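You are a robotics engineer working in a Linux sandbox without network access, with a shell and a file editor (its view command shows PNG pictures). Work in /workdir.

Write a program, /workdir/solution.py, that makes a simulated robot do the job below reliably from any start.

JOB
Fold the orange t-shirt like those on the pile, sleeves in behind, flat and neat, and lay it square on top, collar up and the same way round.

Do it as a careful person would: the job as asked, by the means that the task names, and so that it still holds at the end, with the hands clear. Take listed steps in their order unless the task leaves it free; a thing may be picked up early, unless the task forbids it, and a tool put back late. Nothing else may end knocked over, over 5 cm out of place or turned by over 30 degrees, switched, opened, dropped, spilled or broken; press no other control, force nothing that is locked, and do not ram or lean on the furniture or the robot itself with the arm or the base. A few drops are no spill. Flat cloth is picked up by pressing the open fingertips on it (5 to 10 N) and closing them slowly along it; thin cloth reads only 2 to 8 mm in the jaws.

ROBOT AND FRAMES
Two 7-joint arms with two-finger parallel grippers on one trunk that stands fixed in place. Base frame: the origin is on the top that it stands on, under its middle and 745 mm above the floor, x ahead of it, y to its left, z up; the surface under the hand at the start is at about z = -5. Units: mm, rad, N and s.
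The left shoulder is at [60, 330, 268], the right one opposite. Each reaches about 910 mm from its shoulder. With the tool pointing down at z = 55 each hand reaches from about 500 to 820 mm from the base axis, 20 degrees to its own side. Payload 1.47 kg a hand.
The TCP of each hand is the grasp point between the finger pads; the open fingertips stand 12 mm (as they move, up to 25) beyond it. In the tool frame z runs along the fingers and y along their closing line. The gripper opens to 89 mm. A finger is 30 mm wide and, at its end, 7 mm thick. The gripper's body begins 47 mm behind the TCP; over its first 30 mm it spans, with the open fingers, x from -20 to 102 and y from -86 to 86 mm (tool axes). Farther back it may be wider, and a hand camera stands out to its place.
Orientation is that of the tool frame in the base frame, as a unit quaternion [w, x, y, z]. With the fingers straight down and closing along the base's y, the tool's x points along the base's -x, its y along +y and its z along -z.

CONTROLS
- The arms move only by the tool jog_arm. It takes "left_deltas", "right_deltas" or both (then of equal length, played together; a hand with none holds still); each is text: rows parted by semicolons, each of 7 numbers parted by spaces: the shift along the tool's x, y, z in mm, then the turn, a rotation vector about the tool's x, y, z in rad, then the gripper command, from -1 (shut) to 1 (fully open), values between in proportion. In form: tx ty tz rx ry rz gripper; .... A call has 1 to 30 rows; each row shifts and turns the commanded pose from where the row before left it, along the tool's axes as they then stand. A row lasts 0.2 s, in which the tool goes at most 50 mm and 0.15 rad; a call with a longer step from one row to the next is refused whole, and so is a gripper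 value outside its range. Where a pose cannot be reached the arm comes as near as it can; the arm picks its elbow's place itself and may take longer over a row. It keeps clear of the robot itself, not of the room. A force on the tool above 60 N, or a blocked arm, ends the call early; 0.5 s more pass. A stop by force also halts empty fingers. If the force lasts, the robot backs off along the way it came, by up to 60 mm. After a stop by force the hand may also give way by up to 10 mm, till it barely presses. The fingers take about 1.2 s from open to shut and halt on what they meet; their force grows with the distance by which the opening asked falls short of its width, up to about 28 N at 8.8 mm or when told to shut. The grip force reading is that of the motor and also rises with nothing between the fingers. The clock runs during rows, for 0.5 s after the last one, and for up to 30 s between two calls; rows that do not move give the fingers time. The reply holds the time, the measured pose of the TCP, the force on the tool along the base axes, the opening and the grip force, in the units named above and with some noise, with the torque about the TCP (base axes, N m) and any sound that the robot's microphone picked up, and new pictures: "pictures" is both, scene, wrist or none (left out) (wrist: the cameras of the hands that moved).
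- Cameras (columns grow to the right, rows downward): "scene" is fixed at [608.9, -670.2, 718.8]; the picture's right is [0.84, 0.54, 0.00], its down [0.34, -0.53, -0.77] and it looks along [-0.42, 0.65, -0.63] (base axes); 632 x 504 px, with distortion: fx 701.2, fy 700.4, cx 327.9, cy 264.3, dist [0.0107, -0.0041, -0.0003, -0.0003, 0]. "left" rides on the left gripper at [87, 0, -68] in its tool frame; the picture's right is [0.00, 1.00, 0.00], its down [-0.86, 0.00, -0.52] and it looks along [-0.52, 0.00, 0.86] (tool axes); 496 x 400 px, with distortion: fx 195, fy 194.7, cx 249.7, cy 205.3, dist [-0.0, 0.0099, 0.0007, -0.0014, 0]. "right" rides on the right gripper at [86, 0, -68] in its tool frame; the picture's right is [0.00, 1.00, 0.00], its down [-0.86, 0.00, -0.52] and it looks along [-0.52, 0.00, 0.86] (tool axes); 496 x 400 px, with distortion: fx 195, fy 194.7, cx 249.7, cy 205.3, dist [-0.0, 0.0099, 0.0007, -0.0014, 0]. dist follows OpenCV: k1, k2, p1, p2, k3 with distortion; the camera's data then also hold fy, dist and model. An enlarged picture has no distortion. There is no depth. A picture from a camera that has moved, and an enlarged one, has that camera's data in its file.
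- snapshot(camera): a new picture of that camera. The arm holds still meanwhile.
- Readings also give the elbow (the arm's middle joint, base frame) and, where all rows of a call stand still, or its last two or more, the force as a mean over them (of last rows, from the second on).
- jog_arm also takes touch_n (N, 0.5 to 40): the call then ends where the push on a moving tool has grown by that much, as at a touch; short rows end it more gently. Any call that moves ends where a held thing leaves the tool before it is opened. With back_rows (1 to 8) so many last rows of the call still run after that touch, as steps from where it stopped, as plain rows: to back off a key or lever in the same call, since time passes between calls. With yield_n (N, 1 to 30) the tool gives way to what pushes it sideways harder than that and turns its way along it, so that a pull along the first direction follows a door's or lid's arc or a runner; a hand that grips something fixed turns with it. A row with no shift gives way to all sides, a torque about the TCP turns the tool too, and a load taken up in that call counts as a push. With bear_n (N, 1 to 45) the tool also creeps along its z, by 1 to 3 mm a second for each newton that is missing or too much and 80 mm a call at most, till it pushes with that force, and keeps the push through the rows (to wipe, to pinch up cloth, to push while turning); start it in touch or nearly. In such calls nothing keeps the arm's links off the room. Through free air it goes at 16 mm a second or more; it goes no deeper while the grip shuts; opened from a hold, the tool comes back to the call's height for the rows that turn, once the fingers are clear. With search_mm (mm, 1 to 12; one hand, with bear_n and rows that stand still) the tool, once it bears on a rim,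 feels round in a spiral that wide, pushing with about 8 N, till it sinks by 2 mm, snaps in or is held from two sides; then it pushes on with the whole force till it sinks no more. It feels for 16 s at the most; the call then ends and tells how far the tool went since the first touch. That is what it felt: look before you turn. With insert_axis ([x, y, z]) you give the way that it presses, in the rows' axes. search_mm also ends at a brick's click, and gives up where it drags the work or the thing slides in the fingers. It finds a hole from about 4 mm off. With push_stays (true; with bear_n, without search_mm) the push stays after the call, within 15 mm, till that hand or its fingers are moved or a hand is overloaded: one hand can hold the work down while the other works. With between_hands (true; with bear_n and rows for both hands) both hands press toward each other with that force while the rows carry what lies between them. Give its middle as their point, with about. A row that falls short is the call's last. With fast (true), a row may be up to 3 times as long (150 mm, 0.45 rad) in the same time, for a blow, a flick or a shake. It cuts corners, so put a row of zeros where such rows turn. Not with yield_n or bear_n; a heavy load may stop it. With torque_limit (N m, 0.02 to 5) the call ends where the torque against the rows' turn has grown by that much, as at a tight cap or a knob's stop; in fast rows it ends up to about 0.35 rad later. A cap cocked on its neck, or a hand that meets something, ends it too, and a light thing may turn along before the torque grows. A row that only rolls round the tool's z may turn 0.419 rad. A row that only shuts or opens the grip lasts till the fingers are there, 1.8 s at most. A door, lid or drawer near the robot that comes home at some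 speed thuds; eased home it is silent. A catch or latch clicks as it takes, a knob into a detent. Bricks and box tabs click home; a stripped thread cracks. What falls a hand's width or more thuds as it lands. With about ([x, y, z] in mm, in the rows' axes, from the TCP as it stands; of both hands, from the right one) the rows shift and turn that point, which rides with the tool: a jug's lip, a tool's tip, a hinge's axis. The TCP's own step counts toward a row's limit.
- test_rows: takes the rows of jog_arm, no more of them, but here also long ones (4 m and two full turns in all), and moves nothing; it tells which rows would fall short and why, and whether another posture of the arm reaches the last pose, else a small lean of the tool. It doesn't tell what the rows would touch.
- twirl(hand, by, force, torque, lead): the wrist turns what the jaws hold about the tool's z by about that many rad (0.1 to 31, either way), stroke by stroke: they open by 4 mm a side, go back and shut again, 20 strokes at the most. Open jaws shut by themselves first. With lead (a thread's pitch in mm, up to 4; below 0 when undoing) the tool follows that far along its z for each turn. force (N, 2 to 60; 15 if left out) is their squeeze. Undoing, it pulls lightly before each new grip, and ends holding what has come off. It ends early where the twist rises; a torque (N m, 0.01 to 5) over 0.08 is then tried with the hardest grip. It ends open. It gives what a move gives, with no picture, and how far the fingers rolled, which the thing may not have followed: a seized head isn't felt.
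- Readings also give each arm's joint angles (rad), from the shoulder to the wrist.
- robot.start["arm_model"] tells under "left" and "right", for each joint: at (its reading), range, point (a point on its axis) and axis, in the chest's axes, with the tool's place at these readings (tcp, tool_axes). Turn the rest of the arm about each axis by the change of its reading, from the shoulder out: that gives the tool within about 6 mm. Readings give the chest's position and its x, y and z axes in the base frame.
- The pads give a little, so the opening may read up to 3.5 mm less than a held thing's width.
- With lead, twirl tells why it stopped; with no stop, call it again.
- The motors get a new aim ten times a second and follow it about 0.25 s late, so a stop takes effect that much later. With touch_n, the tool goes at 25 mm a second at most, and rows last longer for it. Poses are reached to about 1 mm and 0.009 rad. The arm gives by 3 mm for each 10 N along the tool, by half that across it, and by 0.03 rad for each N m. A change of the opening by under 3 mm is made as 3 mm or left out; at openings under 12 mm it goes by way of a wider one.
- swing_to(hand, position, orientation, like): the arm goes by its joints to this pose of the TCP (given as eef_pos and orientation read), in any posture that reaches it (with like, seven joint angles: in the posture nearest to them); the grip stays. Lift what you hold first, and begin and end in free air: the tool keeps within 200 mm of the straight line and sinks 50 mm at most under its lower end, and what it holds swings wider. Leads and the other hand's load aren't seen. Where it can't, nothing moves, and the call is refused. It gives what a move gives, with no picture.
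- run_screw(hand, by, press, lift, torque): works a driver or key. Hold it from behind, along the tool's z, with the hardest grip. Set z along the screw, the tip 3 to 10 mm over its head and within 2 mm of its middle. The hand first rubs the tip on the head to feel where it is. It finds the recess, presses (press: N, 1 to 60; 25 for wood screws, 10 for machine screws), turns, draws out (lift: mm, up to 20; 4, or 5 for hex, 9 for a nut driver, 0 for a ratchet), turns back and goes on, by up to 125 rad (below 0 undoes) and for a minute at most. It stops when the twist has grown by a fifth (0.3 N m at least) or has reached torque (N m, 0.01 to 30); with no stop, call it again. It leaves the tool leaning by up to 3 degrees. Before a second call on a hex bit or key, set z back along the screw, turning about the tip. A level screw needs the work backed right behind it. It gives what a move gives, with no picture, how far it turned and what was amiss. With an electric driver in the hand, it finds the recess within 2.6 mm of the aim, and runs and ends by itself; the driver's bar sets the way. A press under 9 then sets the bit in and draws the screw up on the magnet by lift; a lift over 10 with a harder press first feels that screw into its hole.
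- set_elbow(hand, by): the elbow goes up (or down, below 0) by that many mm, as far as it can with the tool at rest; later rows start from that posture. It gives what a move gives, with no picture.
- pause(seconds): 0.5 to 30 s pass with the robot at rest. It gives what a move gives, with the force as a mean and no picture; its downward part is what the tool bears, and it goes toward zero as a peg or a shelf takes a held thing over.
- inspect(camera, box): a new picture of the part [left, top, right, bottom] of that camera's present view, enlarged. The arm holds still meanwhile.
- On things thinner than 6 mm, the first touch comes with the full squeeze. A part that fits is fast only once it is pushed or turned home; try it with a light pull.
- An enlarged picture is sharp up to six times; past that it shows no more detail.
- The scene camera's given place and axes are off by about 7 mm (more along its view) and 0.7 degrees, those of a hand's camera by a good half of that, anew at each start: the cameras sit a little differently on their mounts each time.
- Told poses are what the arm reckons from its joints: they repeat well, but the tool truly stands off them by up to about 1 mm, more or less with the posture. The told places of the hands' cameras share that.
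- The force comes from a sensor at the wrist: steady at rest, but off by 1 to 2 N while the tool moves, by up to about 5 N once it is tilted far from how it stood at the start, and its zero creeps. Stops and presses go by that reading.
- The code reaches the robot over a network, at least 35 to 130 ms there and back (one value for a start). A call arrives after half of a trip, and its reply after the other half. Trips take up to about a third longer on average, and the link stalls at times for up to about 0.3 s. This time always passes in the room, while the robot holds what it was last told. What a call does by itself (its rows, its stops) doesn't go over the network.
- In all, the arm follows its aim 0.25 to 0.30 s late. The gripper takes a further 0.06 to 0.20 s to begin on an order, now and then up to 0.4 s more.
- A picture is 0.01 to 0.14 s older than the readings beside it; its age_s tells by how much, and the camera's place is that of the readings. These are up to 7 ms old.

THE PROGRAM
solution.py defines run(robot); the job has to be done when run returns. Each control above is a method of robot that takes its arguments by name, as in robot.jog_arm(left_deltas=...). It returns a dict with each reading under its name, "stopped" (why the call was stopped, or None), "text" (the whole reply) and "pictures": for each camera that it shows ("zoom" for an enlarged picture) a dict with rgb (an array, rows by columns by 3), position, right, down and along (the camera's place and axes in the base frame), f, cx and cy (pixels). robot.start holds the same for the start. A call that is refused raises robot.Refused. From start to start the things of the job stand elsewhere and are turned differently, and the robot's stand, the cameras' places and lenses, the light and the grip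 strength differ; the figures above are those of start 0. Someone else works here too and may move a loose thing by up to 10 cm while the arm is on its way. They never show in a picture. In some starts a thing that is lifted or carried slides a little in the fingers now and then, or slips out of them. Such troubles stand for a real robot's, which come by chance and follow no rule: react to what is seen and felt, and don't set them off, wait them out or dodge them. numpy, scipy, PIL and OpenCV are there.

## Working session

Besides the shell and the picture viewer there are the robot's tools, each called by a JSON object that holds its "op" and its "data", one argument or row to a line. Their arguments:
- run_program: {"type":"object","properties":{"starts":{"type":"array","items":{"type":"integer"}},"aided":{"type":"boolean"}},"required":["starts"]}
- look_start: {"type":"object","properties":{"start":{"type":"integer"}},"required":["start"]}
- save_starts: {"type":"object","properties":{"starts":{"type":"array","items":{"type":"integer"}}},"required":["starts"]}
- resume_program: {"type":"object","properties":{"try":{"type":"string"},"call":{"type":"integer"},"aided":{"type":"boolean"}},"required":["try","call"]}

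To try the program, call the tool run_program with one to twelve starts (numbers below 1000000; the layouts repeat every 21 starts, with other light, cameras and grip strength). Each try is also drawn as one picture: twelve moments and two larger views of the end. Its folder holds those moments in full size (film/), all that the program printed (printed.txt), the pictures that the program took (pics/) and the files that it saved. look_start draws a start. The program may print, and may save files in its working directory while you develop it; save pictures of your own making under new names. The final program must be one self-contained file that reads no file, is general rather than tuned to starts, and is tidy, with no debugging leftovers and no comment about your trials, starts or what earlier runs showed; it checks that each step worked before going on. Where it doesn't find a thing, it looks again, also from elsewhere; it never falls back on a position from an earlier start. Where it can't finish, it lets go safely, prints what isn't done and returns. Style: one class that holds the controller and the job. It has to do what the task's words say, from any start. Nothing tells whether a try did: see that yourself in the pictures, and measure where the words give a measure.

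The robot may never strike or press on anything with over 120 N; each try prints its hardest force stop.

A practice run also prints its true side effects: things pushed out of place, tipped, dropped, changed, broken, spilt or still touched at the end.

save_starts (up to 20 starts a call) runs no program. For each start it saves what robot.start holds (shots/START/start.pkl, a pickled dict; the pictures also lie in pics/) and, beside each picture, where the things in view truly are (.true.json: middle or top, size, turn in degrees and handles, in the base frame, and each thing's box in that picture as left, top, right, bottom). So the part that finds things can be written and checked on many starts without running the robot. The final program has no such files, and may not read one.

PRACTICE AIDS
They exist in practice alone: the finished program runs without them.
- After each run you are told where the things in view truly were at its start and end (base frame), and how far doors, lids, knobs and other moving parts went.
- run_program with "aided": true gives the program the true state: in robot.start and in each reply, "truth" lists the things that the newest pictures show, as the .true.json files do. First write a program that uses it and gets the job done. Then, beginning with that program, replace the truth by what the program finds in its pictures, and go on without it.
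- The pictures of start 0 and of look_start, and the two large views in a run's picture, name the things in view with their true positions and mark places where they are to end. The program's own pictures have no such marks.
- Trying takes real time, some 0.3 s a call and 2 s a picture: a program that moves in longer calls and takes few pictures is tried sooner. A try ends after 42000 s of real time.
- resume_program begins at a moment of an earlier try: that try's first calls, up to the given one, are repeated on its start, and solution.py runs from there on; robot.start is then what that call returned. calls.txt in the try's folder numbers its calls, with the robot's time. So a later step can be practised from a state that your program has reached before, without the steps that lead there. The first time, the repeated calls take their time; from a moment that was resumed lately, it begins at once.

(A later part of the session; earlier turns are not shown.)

```bash
cd /workdir && ls && ls src dev && cat src/a_head.py && cat src/b_arm.py && cat /tmp/t.py
```

```text
dev
pics
runs
shots
solution.py
src
start0
dev:
__pycache__
base.py
core.py
m.png
m2.png
mock.py
mont.py
surv.py
view.py

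src:
a_head.py
b_arm.py
"""Fold the orange t-shirt and lay it on the pile of folded shirts.

The shirt is shaken out and laid face down, its sides and sleeves are folded
in, the collar half is folded over the hem half, and the folded shirt is slid
up onto the pile. The hand cameras check every step.

Lengths are in mm and angles in rad. A frame is (x, y, heading) on the table.
A waypoint is (x, y, z, yaw, tilt x, tilt y, opening) of the shut fingertips,
and a track is an array of waypoints.
"""
import itertools

import cv2
import numpy as np
from scipy.optimize import minimize
from scipy.spatial import cKDTree
from scipy.spatial.transform import Rotation

HANDS = ("left", "right")
OTHER = {"left": "right", "right": "left"}
UP = np.array([0.0, 0.0, 1.0])

# The arm: link lengths, and balls (centre from the fingertips in tool axes, radius) around the hand.
TIP, TOOL, WRIST, FOREARM, UPPER_ARM, FOREARM_DIP = 25.0, 272.0, 76.0, 351.0, 298.0, 0.22
CAMERA = np.array([87.0, 0.0, -93.0])
HAND_BALLS = np.array([
    [0, 0, -20, 25], [0, 42, -80, 38], [0, -42, -80, 38], [0, 22, -128, 41], [0, -22, -128, 41],
    [85, 0, -97, 26], [55, 0, -130, 22], [0, 0, -185, 44], [0, 0, -235, 47], [0, 0, -285, 50]], float)

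# Half of the flat shirt's outline, from the middle of its hem: toward the collar, and to the side.
HALF_SHIRT = np.array([[0, 159], [260, 162], [256, 202], [341, 247], [399, 130], [424, 60], [438, 52],
                       [424, 22]], float)
SHIRT = np.vstack([HALF_SHIRT, HALF_SHIRT[::-1] * [1, -1]])
HEM, SLEEVE, LENGTH = HALF_SHIRT[0, 1], HALF_SHIRT[3], HALF_SHIRT[6, 0]


def norm(v):
    return np.linalg.norm(v, axis=-1)


def unit(v):
    return v / np.maximum(norm(v), 1e-9)[..., None]


def dot(a, b):
    return np.sum(a * b, axis=-1)


def heading(v):
    return np.arctan2(v[..., 1], v[..., 0])


def toward(angle):
    return np.stack([np.cos(angle), np.sin(angle)], -1)


def wrap(angle, about=0.0, period=2 * np.pi):
    return (angle - about + period / 2) % period - period / 2 + about


def to_base(frame, points):
    """Points given in a frame, in the base's axes."""
    return frame[:2] + np.asarray(points, float) @ toward(frame[2] + np.array([0, np.pi / 2]))


def to_frame(frame, points):
    """Points given in the base's axes, in a frame."""
    return (points - frame[:2]) @ toward(frame[2] + np.array([0, np.pi / 2])).T


def along_outline(corners, spacing):
    """Evenly spaced points on a closed outline."""
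    loop = np.vstack([corners, corners[:1]]).astype(float)
    run_up = np.r_[0, np.cumsum(norm(np.diff(loop, axis=0)))]
    at = np.arange(0, run_up[-1], spacing)
    return np.stack([np.interp(at, run_up, column) for column in loop.T], -1)


def outside_box(points, half):
    """How far points lie outside a box about the origin; below zero inside it."""
    over = np.abs(points) - half
    return norm(np.maximum(over, 0)) + np.minimum(over.max(-1), 0)


def subdivide(track, parts):
    """The track with each leg cut into equal parts."""
    at = np.linspace(0, len(track) - 1, (len(track) - 1) * parts + 1)
    return np.stack([np.interp(at, np.arange(len(track)), column) for column in np.transpose(track)], -1)


def tool_axes(track):
    """The tool's axes, as columns, at each waypoint: straight down at its yaw, then tilted."""
    tilt = Rotation.from_rotvec(np.c_[track[:, 5], -track[:, 4], np.zeros(len(track))])
    down = Rotation.from_rotvec(np.pi * np.c_[toward(track[:, 3] / 2), np.zeros(len(track))])
    return (tilt * down).as_matrix()


def project(picture, points):
    """The pixels at which points of the base frame show in a picture."""
    rays = np.asarray(points, float) - picture["position"]
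    depth = rays @ picture["along"]
    x, y = (rays @ picture[axis] / np.maximum(depth, 1) for axis in ("right", "down"))
    k1, k2, p1, p2, k3 = picture.get("dist", [0] * 5)
    r = np.minimum(x * x + y * y, 4)
    gain = 1 + r * (k1 + r * (k2 + r * k3))
    column = picture["f"] * (x * gain + 2 * p1 * x * y + p2 * (r + 2 * x * x)) + picture["cx"]
    row = picture.get("fy", picture["f"]) * (y * gain + p1 * (r + 2 * y * y) + 2 * p2 * x * y) + picture["cy"]
    return np.stack([np.where((depth > 1) & (r < 4), column, -1e4), np.clip(row, -1e4, 1e4)], -1)


class ShirtFolder:
    """The controller of both arms and the steps of the job. A step that fails raises RuntimeError."""

    def __init__(self, robot):
        self.robot = robot
        self.reading = robot.start
        chest = np.array(robot.start["chest position"])
        self.shoulder = {hand: chest + robot.start["arm_model"][hand]["point"][1] for hand in HANDS}
        self.table_z = -5.0
        self.edges = np.zeros((0, 3))
        self.walls = np.zeros((0, 3))
        self.state = {hand: self.read_state(hand) for hand in HANDS}

    # ---------------------------------------------------------------- the arms' geometry

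    def way(self, place, height, yaw, tilt=(0, 0), opening=0.0):
        """A waypoint at a height over the table."""
        return np.array([place[0], place[1], self.table_z + height, yaw, tilt[0], tilt[1], opening])

    def azimuth(self, hand, place):
        return heading(place[..., :2] - self.shoulder[hand][:2])

    def links(self, hand, tips, fingers):
        """Elbow, wrist and forearm axis with the elbow up, and by how much the pose strains the arm."""
        shoulder = self.shoulder[hand]
        flange = tips - TOOL * fingers
        out = unit((flange - shoulder) * [1, 1, 0])
        forearm = out
        for _ in range(3):
            wrist = flange - WRIST * unit(forearm - fingers * dot(forearm, fingers)[..., None] + 0.05 * out)
            span = norm(wrist - shoulder)
            line = unit(wrist - shoulder)
            foot = (UPPER_ARM ** 2 - FOREARM ** 2 + span ** 2) / (2 * span)
            rise = np.sqrt(np.maximum(UPPER_ARM ** 2 - foot ** 2, 0))
            above = unit(UP - line * line[..., 2:])
            elbow = shoulder + line * foot[..., None] + above * rise[..., None]
            dip = (np.arctan2(rise, span - foot) + FOREARM_DIP)[..., None]
            forearm = line * np.cos(dip) - above * np.sin(dip)
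        bend = dot(fingers, -line * np.sin(dip) - above * np.cos(dip))
        strain = np.max([200 - span, span - 628, 115 - dot(wrist - shoulder, out), 150 * (0.2 - bend)], axis=0)
        return elbow, wrist, forearm, strain

    def lean(self, hand, track, steps=31):
        """The track with the tool leant toward or away from the shoulder as far as reaching it takes."""
        extra = np.linspace(-1, 1, steps)
        extra = 1.5 * extra * np.abs(extra)
        tilts = track[:, None, 4:6] + extra[:, None] * toward(self.azimuth(hand, track))[:, None]
        angle = norm(tilts)[..., None]
        fingers = np.concatenate([unit(tilts) * np.sin(angle), -np.cos(angle)], -1)
        strain = self.links(hand, track[:, None, :3], fingers)[3]
        best = np.argmin(np.maximum(strain, 0) + np.abs(extra), axis=1)
        return np.c_[track[:, :4], tilts[np.arange(len(track)), best], track[:, 6]]

    def body(self, hand, track):
        """Balls around the arm along a leant track, and the arm's least room to limits, walls and stands."""
        axes = tool_axes(track)
        fingers = axes[:, :, 2]
        elbow, wrist, forearm, strain = self.links(hand, track[:, :3], fingers)
        shoulder = self.shoulder[hand]
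        arm = [wrist, wrist - 80 * forearm, wrist - 160 * forearm, wrist - 250 * forearm, elbow,
               (2 * elbow + shoulder) / 3, (elbow + 2 * shoulder) / 3]
        centres = np.concatenate([track[:, None, :3] + HAND_BALLS[:, :3] @ axes.transpose(0, 2, 1),
                                  np.stack(arm, 1)], 1)
        radii = np.r_[HAND_BALLS[:, 3], 62, 60, 52, 60, 80, 70, 70]
        offset = track[:, :3] - TOOL * fingers - wrist
        roll = wrap(np.arctan2(dot(offset, axes[:, :, 1]), dot(offset, axes[:, :, 0])),
                    track[:, 3] - self.azimuth(hand, track))
        room = [200 * (2.8 - np.abs(roll).max()), 99 - 20 * max(strain.max(), 0)]
        room += [(wall[2] - centres[..., :2] @ wall[:2] - radii).min() for wall in self.walls]
        for stand, top, radius, count in ((shoulder, shoulder[2], 75, len(HAND_BALLS)),
                                          (self.shoulder[OTHER[hand]], shoulder[2], 85, None),
                                          (np.zeros(3), 70, 60, None), (np.zeros(3), 700, 25, None)):
            over = np.maximum(centres[:, :count, 2] - top, 0)
            room.append((np.hypot(norm(centres[:, :count, :2] - stand[:2]), over) - radius - radii[:count]).min())
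        return centres, radii, min(room)

    @staticmethod
    def room_between(first, second):
        """The least room that two arms, as body gives them, have to each other and to all else."""
        gaps = norm(first[0][:, :, None] - second[0][:, None]) - first[1][:, None] - second[1]
        return min(gaps.min(), first[2], second[2])

    def room(self, tracks, parts=6):
        """The least room along tracks that are played together; a hand without one holds still."""
        return self.room_between(*[
            self.body(hand, self.lean(hand, subdivide(tracks.get(hand, [self.state[hand]]), parts)))
            for hand in HANDS])

    # ---------------------------------------------------------------- moving

    def read_pose(self, hand):
        w, x, y, z = self.reading[hand + "_orientation"]
        return np.array(self.reading[hand + "_eef_pos"], float), Rotation.from_quat([x, y, z, w]).as_matrix()

    def read_state(self, hand):
        """The waypoint at which the hand stands, its yaw unwound as the last joint is."""
        position, axes = self.read_pose(hand)
        tilt = unit(axes[:2, 2]) * np.arccos(np.clip(-axes[2, 2], -1, 1))
        yaw = heading(Rotation.from_rotvec([-tilt[1], tilt[0], 0]).apply(axes[:, 0]))
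        roll = np.sign(self.shoulder[hand][1]) * self.reading[hand + "_joint angles"][6]
        opening = self.reading[hand + "_opening"]
        return np.r_[position + TIP * axes[:, 2], wrap(yaw, self.azimuth(hand, position) + roll), tilt,
                     opening if opening > 18 else 0]

    def rows(self, tracks, step, turn):
        """Cuts tracks into rows of equal duration: the TCP's place, its axes and the opening at each."""
        parts = 10
        dense = {hand: self.lean(hand, subdivide([self.state[hand], *track], parts), 121)
                 for hand, track in tracks.items()}
        cost = 1e-6
        for path in dense.values():
            turns = Rotation.from_matrix(tool_axes(path))
            cost = np.maximum(cost, norm(np.diff(path[:, :3], axis=0)) / step)
            cost = np.maximum(cost, (turns[:-1].inv() * turns[1:]).magnitude() / turn)
        clock = np.r_[0, np.cumsum(cost)]
        legs = [np.linspace(a, b, int(np.ceil(b - a)) + 1)[1:] for a, b in zip(clock[::parts], clock[parts::parts])]
        rows = {}
        for hand, path in dense.items():
            path = np.stack([np.interp(np.concatenate(legs), clock, column) for column in path.T], -1)
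            axes = tool_axes(path)
            openings = np.repeat([way[6] for way in tracks[hand]], [len(leg) for leg in legs])
            rows[hand] = list(zip(path[:, :3] - TIP * axes[:, :, 2], axes, openings))
        return rows

    def deltas(self, hand, rows):
        """Rows as the text that jog_arm takes."""
        position, axes = self.read_pose(hand)
        lines = []
        for next_position, next_axes, opening in rows:
            values = [*(next_position - position) @ axes, *Rotation.from_matrix(axes.T @ next_axes).as_rotvec(),
                      min(opening / 44.5 - 1, 1)]
            lines.append(" ".join(f"{value:.4f}" for value in values))
            position, axes = next_position, next_axes
        return ";".join(lines)

    def move(self, tracks, step=42.0, turn=0.125, **options):
        """Plays the hands' tracks together from where they stand."""
        rows = self.rows(tracks, step, turn)
        for first in range(0, len(next(iter(rows.values()))), 30):
            try:
                self.reading = self.robot.jog_arm(
                    **{hand + "_deltas": self.deltas(hand, rows[hand][first:first + 30]) for hand in rows}, **options)
                trouble = self.reading["stopped"] or ("out of reach" in self.reading["text"] and "a move fell short")
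            except self.robot.Refused as refusal:
                trouble = str(refusal)
            if trouble:
                self.state = {hand: self.read_state(hand) for hand in HANDS}
                raise RuntimeError(trouble)
        for hand, track in tracks.items():
            self.state[hand] = np.array(track[-1])
            if "bear_n" in options:
                self.state[hand][:3] = self.read_state(hand)[:3]

import pickle,os,sys,time
def run(robot):
    s=ShirtFolder(robot); out=[robot.start]
    y0={h:s.state[h][3] for h in HANDS}
    for f in (1,.5,0,-.4):
        s.move({h:[s.way(s.state[h],450,y0[h]*f,opening=89)] for h in HANDS},pictures="wrist"); out.append(s.reading)
    pickle.dump(out,open('survey.pkl','wb'))
```

```bash
cd /workdir && cat dev/base.py && cat dev/core.py && cat dev/mock.py && cat dev/view.py dev/mont.py dev/surv.py
```

```text
import time, pickle
import numpy as np, cv2
from scipy.spatial.transform import Rotation as Rot
HANDS=("left","right")
def tool(yaw, pitch=0.0):
    """tool x points along yaw (camera on that side); pitch>0 swings the fingers toward tool x"""
    c,s=np.cos(yaw),np.sin(yaw)
    R=np.array([[c,s,0],[s,-c,0],[0,0,-1.]])
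    return R@Rot.from_rotvec([0,pitch,0]).as_matrix()
class Base:
    def __init__(s,robot):
        s.r=robot; s.last=robot.start; s.t0=time.time()
        s.grip={h:(1.0 if s.last[h+"_opening"]>60 else -1.0) for h in HANDS}
        s.n=0
    def pose(s,h):
        q=s.last[h+"_orientation"]
        return np.array(s.last[h+"_eef_pos"],float),Rot.from_quat([q[1],q[2],q[3],q[0]]).as_matrix()
    def log(s,m):
        l=s.last
        print(f"[{time.time()-s.t0:.0f}s t={l['t']}] {m} stop={l['stopped']} L={l['left_eef_pos']} o={l['left_opening']} F={l['left_contact_force']} R={l['right_eef_pos']} o={l['right_opening']} F={l['right_contact_force']}",flush=True)
    def call(s,name,**kw):
        r=getattr(s.r,name)(**kw)
        if "left_eef_pos" in r: s.last=r
        return r
    def play(s,paths,**kw):
        """paths: hand -> list of (pos,R,grip), one per row"""
        n=len(next(iter(paths.values())))
        for a in range(0,n,30):
            args={}
            for h,path in paths.items():
                p,R=s.pose(h) if a==0 else path[a-1][:2]
                rows=[]
                for q,Q,g in path[a:a+30]:
                    rows.append(" ".join(f"{v:.4f}" for v in [*(R.T@(q-p)),*Rot.from_matrix(R.T@Q).as_rotvec(),g]))
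                    p,R=q,Q; s.grip[h]=g
                args[h+"_deltas"]=";".join(rows)
            r=s.call("jog_arm",**args,**kw)
            if r["stopped"]: break
        return r
    def move(s,step=48,turn=0.145,**kw):
        """left=[(pos,R,grip),...] waypoints; None keeps"""
        ways={h:kw.pop(h) for h in HANDS if h in kw}
        ways={h:(w if isinstance(w,list) else [w]) for h,w in ways.items()}
        cur={h:(*s.pose(h),s.grip[h]) for h in ways}
        paths={h:[] for h in ways}
        for k in range(len(next(iter(ways.values())))):
            nxt={};n=1
            for h in ways:
                w=tuple(ways[h][k])+(None,None,None)
                p,R,g=[c if v is None else v for v,c in zip(w,cur[h])]
                nxt[h]=(np.array(p,float),R,g)
                n=max(n,np.linalg.norm(nxt[h][0]-cur[h][0])/step,Rot.from_matrix(cur[h][1].T@R).magnitude()/turn)
            n=int(np.ceil(n))
            for h in ways:
                (p0,R0,g0),(p1,R1,g1)=cur[h],nxt[h]
                rv=Rot.from_matrix(R0.T@R1).as_rotvec()
                for i in range(1,n+1):
                    f=i/n
                    paths[h].append((p0+f*(p1-p0),R0@Rot.from_rotvec(f*rv).as_matrix(),g1))
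            cur=nxt
        return s.play(paths,**kw)
    def save(s,name,r):
        pickle.dump(r,open(f"{name}.pkl","wb"))

class Kin:
    def __init__(s,model,chest):
        s.at=np.array(model["at"]); s.rng=np.array(model["range"])
        s.pt=np.array(model["point"])+chest; s.ax=np.array(model["axis"]); s.ax/=np.linalg.norm(s.ax,axis=1)[:,None]
        s.tcp=np.array(model["tcp"])+chest; s.R=np.array(model["tool_axes"]).T
    def fk(s,q):
        R=np.eye(3);t=np.zeros(3);P=[];A=[]
        for i in range(7):
            P.append(R@s.pt[i]+t);A.append(R@s.ax[i])
            Q=cv2.Rodrigues(s.ax[i]*(q[i]-s.at[i]))[0]
            t=t+R@(s.pt[i]-Q@s.pt[i]);R=R@Q
        return R@s.tcp+t,R@s.R,np.array(P),np.array(A)
    def ik(s,p,R,q=None):
        p=np.array(p,float)
        az=np.arctan2(p[1]-s.pt[0][1],p[0]-s.pt[0][0])
        yaw=np.arctan2(R[1,0],R[0,0])
        sg=np.sign(s.ax[0][2])
        if q is None: q=np.array([sg*az,-0.2,0,1.9,0,1.3,sg*((az-yaw+np.pi)%(2*np.pi)-np.pi)])
        q=np.array(q,float)
        for it in range(60):
            p0,R0,P,A=s.fk(q)
            e=np.r_[(p-p0)/300,cv2.Rodrigues(R@R0.T)[0].ravel()]
            if np.abs(e).max()<1e-3: break
            J=np.vstack([np.cross(A,p0-P).T/300,A.T]);J[:,2]*=0.0
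            d=J.T@np.linalg.solve(J@J.T+1e-3*np.eye(6),e)
            q=np.clip(q+d*min(1,0.4/np.abs(d).max()),s.rng[:,0]+0.05,s.rng[:,1]-0.05)
        return q,np.abs(e).max()
def quat(R):
    q=Rot.from_matrix(R).as_quat(); return [float(q[3]),*map(float,q[:3])]
def swing(b,h,p,R):
    k=b.kin[h]; q,e=k.ik(p,R)
    return b.call("swing_to",hand=h,position=[float(v) for v in p],orientation=quat(R),like=[float(v) for v in q])
def project(pic,P):
    P=np.asarray(P,float)-pic["position"]
    z=P@pic["along"]; zz=np.maximum(z,1e-3)
    x=P@pic["right"]/zz;y=P@pic["down"]/zz
    if "dist" in pic:
        k1,k2,p1,p2,k3=pic["dist"];r=np.minimum(x*x+y*y,4)
        g=1+r*(k1+r*(k2+r*k3))
        x,y=x*g+2*p1*x*y+p2*(r+2*x*x),y*g+p1*(r+2*y*y)+2*p2*x*y
    return np.stack([np.where(z>1,pic["f"]*x+pic["cx"],-1e4),pic.get("fy",pic["f"])*y+pic["cy"]],-1)
def ortho(pic,z,x0=-150,x1=900,y0=-900,y1=900,res=2):
    X,Y=np.meshgrid(np.arange(x1,x0,-res),np.arange(y1,y0,-res),indexing="ij")
    uv=project(pic,np.stack([X,Y,X*0+z],-1)).astype(np.float32)
    return cv2.remap(pic["rgb"],uv[...,0],uv[...,1],cv2.INTER_LINEAR)
def mk(robot):
    b=Base(robot)
    s=robot.start if "arm_model" in robot.start else pickle.load(open('/workdir/shots/0/start.pkl','rb'))
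    b.kin={h:Kin(s["arm_model"][h],np.array(s["chest position"])) for h in HANDS}
    return b
def truth(r):
    for t in r.get("truth",[]):
        if t["name"].startswith("orange"): return t
def tstr(r):
    t=truth(r)
    return None if t is None else f"own={np.array(t['own_corners']).astype(int).tolist()} neck={np.array(t['neck']).astype(int).tolist()} open={t['lies_open']} top={t['top_z']}"
def aim(pos,target,up=(0,0,1)):
    """tool pose whose camera at pos looks at target; picture's top toward up"""
    a=np.array(target,float)-pos;a/=np.linalg.norm(a)
    d=-(np.array(up,float)-a*(a@up));d/=np.linalg.norm(d)
    r=np.cross(d,a)
    C=np.array([[0,1,0],[-0.857,0,-0.515],[-0.515,0,0.857]])
    R=np.array([r,d,a]).T@C
    U,_,V=np.linalg.svd(R);R=U@V
    return np.array(pos,float)-R@[87,0,-68],R
def _log(s,m):
    l=s.last
    f=lambda v:" ".join(f"{x:.0f}" for x in v)
    sh=[x for x in l["text"].split("\n") if "out of reach" in x]
    s.lines=getattr(s,"lines",None) or open("log.txt","w")
    print(f"[{time.time()-s.t0:.0f}s t={l['t']}] {m} {l['stopped'] or ''} L={f(l['left_eef_pos'])} o={l['left_opening']} F={l['left_contact_force']} R={f(l['right_eef_pos'])} o={l['right_opening']} F={l['right_contact_force']} {sh or ''}",file=s.lines,flush=True)
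Base.log=_log
def gv(mm): return mm/44.5-1
def wrap(a,c=0.0,p=np.pi): return (a-c+p/2)%p-p/2+c
def pinch(b,z0,spots,op=44,force=6,high=110,tag="pinch"):
    """spots: hand->(xy,yaw)"""
    b.move(**{h:[([*p,z0+high],tool(y),gv(op)),([*p,z0+38],)] for h,(p,y) in spots.items()})
    b.move(**{h:[(None,None,gv(op))]*3+[(None,None,-1)] for h in spots},bear_n=force); b.log(tag)
def top(b,h,c,z0,name,half=330,H=560):
    p,R=aim([c[0],c[1],H],[c[0]-90,c[1],0],up=(1,0,0))
    o="left" if h=="right" else "right"
    sg=1 if h=="left" else -1
    b.move(**{h:(p,R,1),o:([330,-sg*420,330],tool(0),1)})
    pic=b.call("snapshot",camera=h)
    uv=project(pic["pictures"][h],[[c[0]+i*half*.85,c[1]+j*half,z0] for i in(-1,1) for j in(-1,1)])
    box=np.r_[np.maximum(uv.min(0),0),np.minimum(uv.max(0),[495,399])].astype(int).tolist()
    r=b.call("inspect",camera=h,box=box); r["z0"]=z0;r["wide"]=pic; b.save(name,r)
    b.log(name+" "+str(tstr(pic)))
    return r
HANDBALLS=np.array([[0,0,0,25],[0,45,-45,40],[0,-45,-45,40],[0,0,-100,62],[88,0,-80,32],[0,0,-165,55]],float)
def balls(k,q):
    p,R,P,A=k.fk(q)
    out=[np.c_[p+HANDBALLS[:,:3]@R.T,HANDBALLS[:,3]]]
    for a,b,r in((P[1],P[3],70),(P[3],P[5],62),(P[5],p-R[:,2]*200,58)):
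        f=np.linspace(0,1,5)[:,None];out.append(np.c_[a+f*(b-a),np.full(5,r)])
    return np.vstack(out)
def gap(a,b): return (np.linalg.norm(a[:,None,:3]-b[None,:,:3],axis=2)-a[:,None,3]-b[None,:,3]).min()
def lean(h,p,yaw,a):
    """fingers swung outward from the shoulder by a"""
    d=np.array([p[0]-60,p[1]-(330 if h=="left" else -330),0.]);d/=np.linalg.norm(d)
    return Rot.from_rotvec(np.cross(d,[0,0,1])*a).as_matrix()@tool(yaw)
_play=Base.play
def play(s,paths,**kw):
    r=_play(s,paths,**kw)
    if "out of reach" in r["text"] or (r["stopped"] and "touch_n" not in kw):
        s.log("ABORT"); raise SystemExit
    return r
Base.play=play
import time, pickle, os
import numpy as np, cv2
from scipy.spatial.transform import Rotation
from base import Kin, balls, gap, project, ortho, truth, tstr, quat, wrap
HANDS=("left","right")
SIDE={"left":1,"right":-1}
OTHER={"left":"right","right":"left"}
def tilt_matrix(t):
    return cv2.Rodrigues(np.array([t[1],-t[0],0.0]))[0]
def tool(yaw,tilt=(0,0)):
    c,s=np.cos(yaw),np.sin(yaw)
    return tilt_matrix(tilt)@np.array([[c,s,0],[s,-c,0],[0,0,-1.]])
def unit(v): v=np.asarray(v,float); return v/max(np.linalg.norm(v),1e-9)
def ang(v): return float(np.arctan2(v[1],v[0]))
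def dirv(a): return np.array([np.cos(a),np.sin(a)])
def W(p=None,z=None,yaw=None,tilt=None,grip=None):
    """waypoint as x y z yaw tiltx tilty opening; nan keeps"""
    w=np.full(7,np.nan)
    if p is not None: w[:len(p)]=p
    if z is not None: w[2]=z
    if yaw is not None: w[3]=yaw
    if tilt is not None: w[4:6]=tilt
    if grip is not None: w[6]=grip
    return w
class Abort(Exception): pass
class Core:
    def __init__(s,robot):
        s.r=robot; s.last=robot.start; s.t0=time.time(); s.out=open("log.txt","w")
        st=robot.start if "arm_model" in robot.start else pickle.load(open('/workdir/shots/0/start.pkl','rb'))
        s.kin={h:Kin(st["arm_model"][h],np.array(st["chest position"])) for h in HANDS}
        s.state={h:s.read(h) for h in HANDS}
    def pose(s,h):
        q=s.last[h+"_orientation"]
        return np.array(s.last[h+"_eef_pos"],float),Rotation.from_quat([*q[1:],q[0]]).as_matrix()
    def tip(s,h):
        p,R=s.pose(h); return p+25*R[:,2],R
    def radial(s,h,p): return unit(np.array(p[:2])-s.kin[h].pt[0][:2])
    def read(s,h):
        p,R=s.pose(h)
        tilt=unit(R[:2,2])*np.arccos(np.clip(-R[2,2],-1,1))
        yaw=ang((tilt_matrix(tilt).T@R)[:,0])
        yaw=wrap(yaw,ang(s.radial(h,p))+SIDE[h]*s.last[h+"_joint angles"][6],2*np.pi)
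        o=s.last[h+"_opening"]
        return np.r_[p+25*R[:,2],yaw,tilt,o if o>30 else 0]
    def log(s,m):
        l=s.last; f=lambda v:" ".join(f"{x:.0f}" for x in v); g=lambda v:" ".join(f"{x:.1f}" for x in v)
        sh=[x[x.find("("):] for x in l["text"].split("\n") if "out of reach" in x]
        print(f"[{time.time()-s.t0:.0f}s t={l['t']}] {m} {(l['stopped'] or '').split(';')[0]} L={f(l['left_eef_pos'])} o={l['left_opening']} F={g(l['left_contact_force'])} R={f(l['right_eef_pos'])} o={l['right_opening']} F={g(l['right_contact_force'])} {sh or ''}",file=s.out,flush=True)
    def call(s,name,**kw):
        r=getattr(s.r,name)(**kw)
        if "left_eef_pos" in r: s.last=r
        return r
    def save(s,name,r): pickle.dump(r,open(f"{name}.pkl","wb"))
    def orient(s,h,w):
        S=s.kin[h].pt[1]; u=s.radial(h,w)
        extra=np.linspace(-1.6,1.6,321)
        t=w[4:6]+extra[:,None]*u
        rot=Rotation.from_rotvec(np.c_[t[:,1],-t[:,0],0*extra])
        F=w[:3]+rot.apply([0,0,272.])-S
        out=np.c_[F[:,:2],0*extra]; out/=np.linalg.norm(out,axis=1)[:,None]
        Wr=F-76*rot.apply(out)
        d=np.linalg.norm(Wr,axis=1); r=np.einsum("ij,ij->i",Wr,out)
        bad=np.maximum(np.maximum(165-d,d-622),110-r).clip(0)
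        return tool(w[3],t[np.argmin(np.abs(extra)+bad)])
    def rows(s,ways,step=45,turn=0.14,start=None):
        cur={h:(start or s.state)[h] for h in ways}; paths={h:[] for h in ways}
        prev={h:(s.tip(h) if start is None else (cur[h][:3],s.orient(h,cur[h]))) for h in ways}
        for k in range(len(next(iter(ways.values())))):
            nxt={h:np.where(np.isnan(ways[h][k]),cur[h],ways[h][k]) for h in ways}
            f=np.linspace(0,1,9)[1:]; cost=np.full(8,1e-6); knots={}
            for h in ways:
                ws=cur[h]+f[:,None]*(nxt[h]-cur[h])
                P=np.vstack([prev[h][0],ws[:,:3]]); R=Rotation.from_matrix([prev[h][1]]+[s.orient(h,w) for w in ws])
                cost=np.maximum(cost,np.maximum(np.linalg.norm(np.diff(P,axis=0),axis=1)/step,(R[:-1].inv()*R[1:]).magnitude()/turn))
                knots[h]=P,R
            c=np.r_[0,np.cumsum(cost)]; at=np.linspace(0,c[-1],int(np.ceil(c[-1]))+1)[1:]
            from scipy.spatial.transform import Slerp
            for h,(P,R) in knots.items():
                for p,Q in zip(np.stack([np.interp(at,c,P[:,i]) for i in range(3)],1),Slerp(c,R)(at).as_matrix()): paths[h].append((p-25*Q[:,2],Q,nxt[h][6]))
                prev[h]=(p,Q)
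            cur=nxt
        return paths,cur
    def move(s,step=45,turn=0.14,**kw):
        ways={h:kw.pop(h) for h in HANDS if h in kw}
        ways={h:(w if isinstance(w,list) else [w]) for h,w in ways.items()}
        paths,end=s.rows(ways,step,turn)
        n=len(next(iter(paths.values())))
        for a in range(0,n,30):
            args={}
            for h,path in paths.items():
                p,R=s.pose(h) if a==0 else path[a-1][:2]
                rows=[]
                for q,Q,g in path[a:a+30]:
                    rows.append(" ".join(f"{v:.4f}" for v in [*(R.T@(q-p)),*Rotation.from_matrix(R.T@Q).as_rotvec(),min(1,g/44.5-1)]))
                    p,R=q,Q
                args[h+"_deltas"]=";".join(rows)
            r=s.call("jog_arm",**args,**kw)
            if "out of reach" in r["text"] or (r["stopped"] and "touch_n" not in kw):
                s.log("ABORT "+str([r[h+"_joint angles"] for h in HANDS])); raise Abort
            if r["stopped"]: break
        for h in ways:
            s.state[h]=end[h].copy()
            if "touch_n" in kw or "bear_n" in kw: s.state[h][:3]=s.tip(h)[0]
        return r
    def swing(s,h,w):
        w=np.where(np.isnan(w),s.state[h],w); R=s.orient(h,w); p=w[:3]-25*R[:,2]; q,e=s.kin[h].ik(p,R)
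        s.call("swing_to",hand=h,position=[float(v) for v in p],orientation=quat(R),like=[float(v) for v in q]); s.state[h]=w
    def pinch(s,spots,op=44,force=6,high=80,tag="pinch",low=10,**kw):
        s.move(**{h:[W(p,s.z0+high,y,(0,0),op),W(z=s.z0+low)] for h,(p,y) in spots.items()})
        s.move(**{h:[W()]*3+[W(grip=0)] for h in spots},bear_n=force,**kw); s.log(tag)
    def top(s,h,c,name,half=320,park=True,H=450):
        o=OTHER[h]
        ways={h:W([c[0]-60,c[1]],H,0,(0.38,0),89)}
        if park: ways[o]=W([330,SIDE[o]*400,300],yaw=0,tilt=(0,0),grip=89)
        s.move(**ways)
        pic=s.call("snapshot",camera=h)
        uv=project(pic["pictures"][h],[[c[0]+i*half*.85,c[1]+j*half,s.z0] for i in(-1,1) for j in(-1,1)])
        box=np.r_[np.maximum(uv.min(0),0),np.minimum(uv.max(0),[495,399])].astype(int).tolist()
        r=s.call("inspect",camera=h,box=box); r["z0"]=s.z0;r["wide"]=pic; s.save(name,r)
        s.log(name+" "+str(tstr(pic)))
        return pic
    def clearance(s,ws):
        B=[]
        for h in HANDS:
            R=s.orient(h,ws[h]); q,e=s.kin[h].ik(ws[h][:3]-25*R[:,2],R)
            if e>0.01: return -999
            B.append(balls(s.kin[h],q))
        return gap(*B)
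    def az(s,h,p): return ang(s.radial(h,p))
"""dry run: kinematic stand-in that returns canned pictures"""
import sys,os,pickle,json,copy,runpy,numpy as np
from scipy.spatial.transform import Rotation as Rot
sys.path.insert(0,'/workdir/dev')
import base
class Mock:
    class Refused(Exception): pass
    def __init__(s,n):
        s.start=pickle.load(open(f'/workdir/shots/{n%21}/start.pkl','rb'))
        s.start['truth']=json.load(open(f'/workdir/shots/{n%21}/pics/000_scene.true.json'))['things']
        s.st=copy.deepcopy(s.start)
        base.truth(s.st)['own_corners']=[[470,100,0],[400,140,0],[400,-100,290],[400,-200,0]] if n<21 else [[470,100,0],[400,140,0],[420,160,0],[400,-200,0]]
        s.k={h:base.Kin(s.start['arm_model'][h],np.array(s.start['chest position'])) for h in base.HANDS};s.q={h:np.array(s.start[h+'_joint angles']) for h in base.HANDS};s.n=0
    def check(s,poses):
        for h,(p,R) in poses.items():
            s.q[h][2]*=0.8;s.q[h],e=s.k[h].ik(p,R,s.q[h]);s.st[h+'_joint angles']=list(s.q[h])
            if e>0.01 and s.cnt()and s.warn!=(s.n,h): s.warn=(s.n,h);print('call',s.n,h,'unreachable',p.round(),s.q[h].round(2))
        g=base.gap(*[base.balls(s.k[h],s.q[h]) for h in base.HANDS])
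        if g<0 and s.cnt() and s.warn!=(s.n,'c'): s.warn=(s.n,'c');print('call',s.n,'collision',g,{h:v[0].round() for h,v in poses.items()})
    warn=None;nw=0
    def cnt(s): s.nw+=1;return s.nw<8
    def R(s,h): q=s.st[h+'_orientation'];return Rot.from_quat([*q[1:],q[0]]).as_matrix()
    def set(s,h,p,R):
        q=Rot.from_matrix(R).as_quat();s.st[h+'_orientation']=[q[3],*q[:3]];s.st[h+'_eef_pos']=list(map(float,p))
        pic=s.st['pictures'][h];pic['position']=p+R@[87,0,-68];pic['right']=R[:,1];pic['down']=R@[-.857,0,-.515];pic['along']=R@[-.515,0,.857]
    def out(s): return copy.deepcopy(s.st)
    def fake(s,own,neck): t=base.truth(s.st);t['own_corners']=own;t['neck']=neck
    def jog_arm(s,**k):
        s.n+=1;tr={}
        for h in('left','right'):
            if h+'_deltas' in k:
                p,R=np.array(s.st[h+'_eef_pos']),s.R(h);rows=k[h+'_deltas'].split(';');assert len(rows)<=30
                for r in rows:
                    v=np.array(r.split(),float);m=3 if k.get('fast') else 1
                    assert np.linalg.norm(v[:3])<=50*m and abs(v[6])<=1,v
                    assert np.linalg.norm(v[3:6])<=.15*m or (np.abs(v[[0,1,2,3,4]]).max()==0 and abs(v[5])<.419),v
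                    p=p+R@v[:3];R=R@Rot.from_rotvec(v[3:6]).as_matrix();tr.setdefault(h,[]).append((p,R))
                s.set(h,p,R);s.st[h+'_opening']=max(4.5,(v[6]+1)*44.5)
        for i in range(len(rows)): s.check({h:t[i] for h,t in tr.items()})
        s.st['t']=round(s.st['t']+.5+.2*len(rows),1);return s.out()
    def swing_to(s,hand,position,orientation,like=None):
        s.n+=1;s.q[hand]=np.array(like)
        s.set(hand,np.array(position),Rot.from_quat([*orientation[1:],orientation[0]]).as_matrix());return s.out()
    def snapshot(s,camera): return s.out()
    def pause(s,seconds): return s.out()
    def inspect(s,camera,box): o=s.out();o['pictures']['zoom']=o['pictures'][camera];return o
if __name__=='__main__':
    for n in sys.argv[1:]:
        os.makedirs(f'/tmp/mock/start{n}',exist_ok=True);os.chdir(f'/tmp/mock/start{n}')
        m=Mock(int(n));runpy.run_path('/workdir/solution.py')['run'](m);print(n,'ok',m.st['t'])
import sys,glob;sys.path.insert(0,'/workdir/dev')
from base import *
from mont import mont
def orth(f,x0=130,x1=680,y0=-340,y1=300,res=0.8,dz=5,grid=True):
    r=pickle.load(open(f,'rb')); pic=r['pictures']['zoom']
    im=ortho(pic,r['z0']+dz,x0,x1,y0,y1,res)[...,::-1].copy()
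    if grid:
        for x in range(-200,900,50):
            for y in range(-900,900,50):
                if x0<x<x1 and y0<y<y1: cv2.circle(im,(int((y1-y)/res),int((x1-x)/res)),2 if x%100==0 and y%100==0 else 1,(255,0,0),-1)
    return im
import sys,cv2,numpy as np
def mont(files,out,cols,w=None,labels=None):
    ims=[cv2.imread(f) if isinstance(f,str) else f for f in files]
    if w: ims=[cv2.resize(i,(w,int(i.shape[0]*w/i.shape[1])),interpolation=cv2.INTER_AREA) for i in ims]
    H=max(i.shape[0] for i in ims);W=max(i.shape[1] for i in ims)
    rows=(len(ims)+cols-1)//cols
    o=np.zeros((rows*H,cols*W,3),np.uint8)
    for k,i in enumerate(ims):
        y,x=k//cols*H,k%cols*W
        o[y:y+i.shape[0],x:x+i.shape[1]]=i
        lab=labels[k] if labels else (files[k].split('/')[-1][:-4] if isinstance(files[k],str) else '')
        cv2.putText(o,lab,(x+3,y+14),0,0.5,(0,0,0),3);cv2.putText(o,lab,(x+3,y+14),0,0.5,(0,255,255),1)
    cv2.imwrite(out,o)
if __name__=='__main__':
    mont(sys.argv[4:],sys.argv[1],int(sys.argv[2]),int(sys.argv[3]))
import sys,glob;sys.path.insert(0,'dev')
from base import *
from mont import mont
ims=[]
for i in range(20):
    d=glob.glob(f'runs/00[45]_start{i}')[0]
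    o=[ortho(pickle.load(open(f'{d}/{h}.pkl','rb'))['pictures'][h],-5,x0=-200,x1=1000,y0=-1000,y1=1000,res=4) for h in HANDS]
    im=np.concatenate([o[0][:,:250],o[1][:,250:]],1)[...,::-1].copy()
    for x in range(0,1000,200):
        for y in range(-800,801,200): cv2.circle(im,((1000-y)//4,(1000-x)//4),1,(0,0,255),-1)
    ims.append(im)
mont(ims,'dev/m.png',4,labels=[str(i) for i in range(20)])
```

```bash
cd /workdir && sed -i 's/(1,.5,0,-.4)/(.8,.4,0,-.4)/' /tmp/t.py && cat src/a_head.py src/b_arm.py /tmp/t.py > solution.py && python3 dev/mock.py 0 1 2 3 4 5 6 7 8 9 10 11 12 13 14 15 16 17 18 19
```

```text
0 ok 9.8
1 ok 9.8
2 ok 9.8
3 ok 9.8
4 ok 9.8
5 ok 9.8
6 ok 9.8
7 ok 9.8
8 ok 9.8
9 ok 9.8
10 ok 9.8
11 ok 9.8
12 ok 9.8
13 ok 9.8
14 ok 9.8
15 ok 9.8
16 ok 9.8
17 ok 9.8
18 ok 9.8
19 ok 9.8
```

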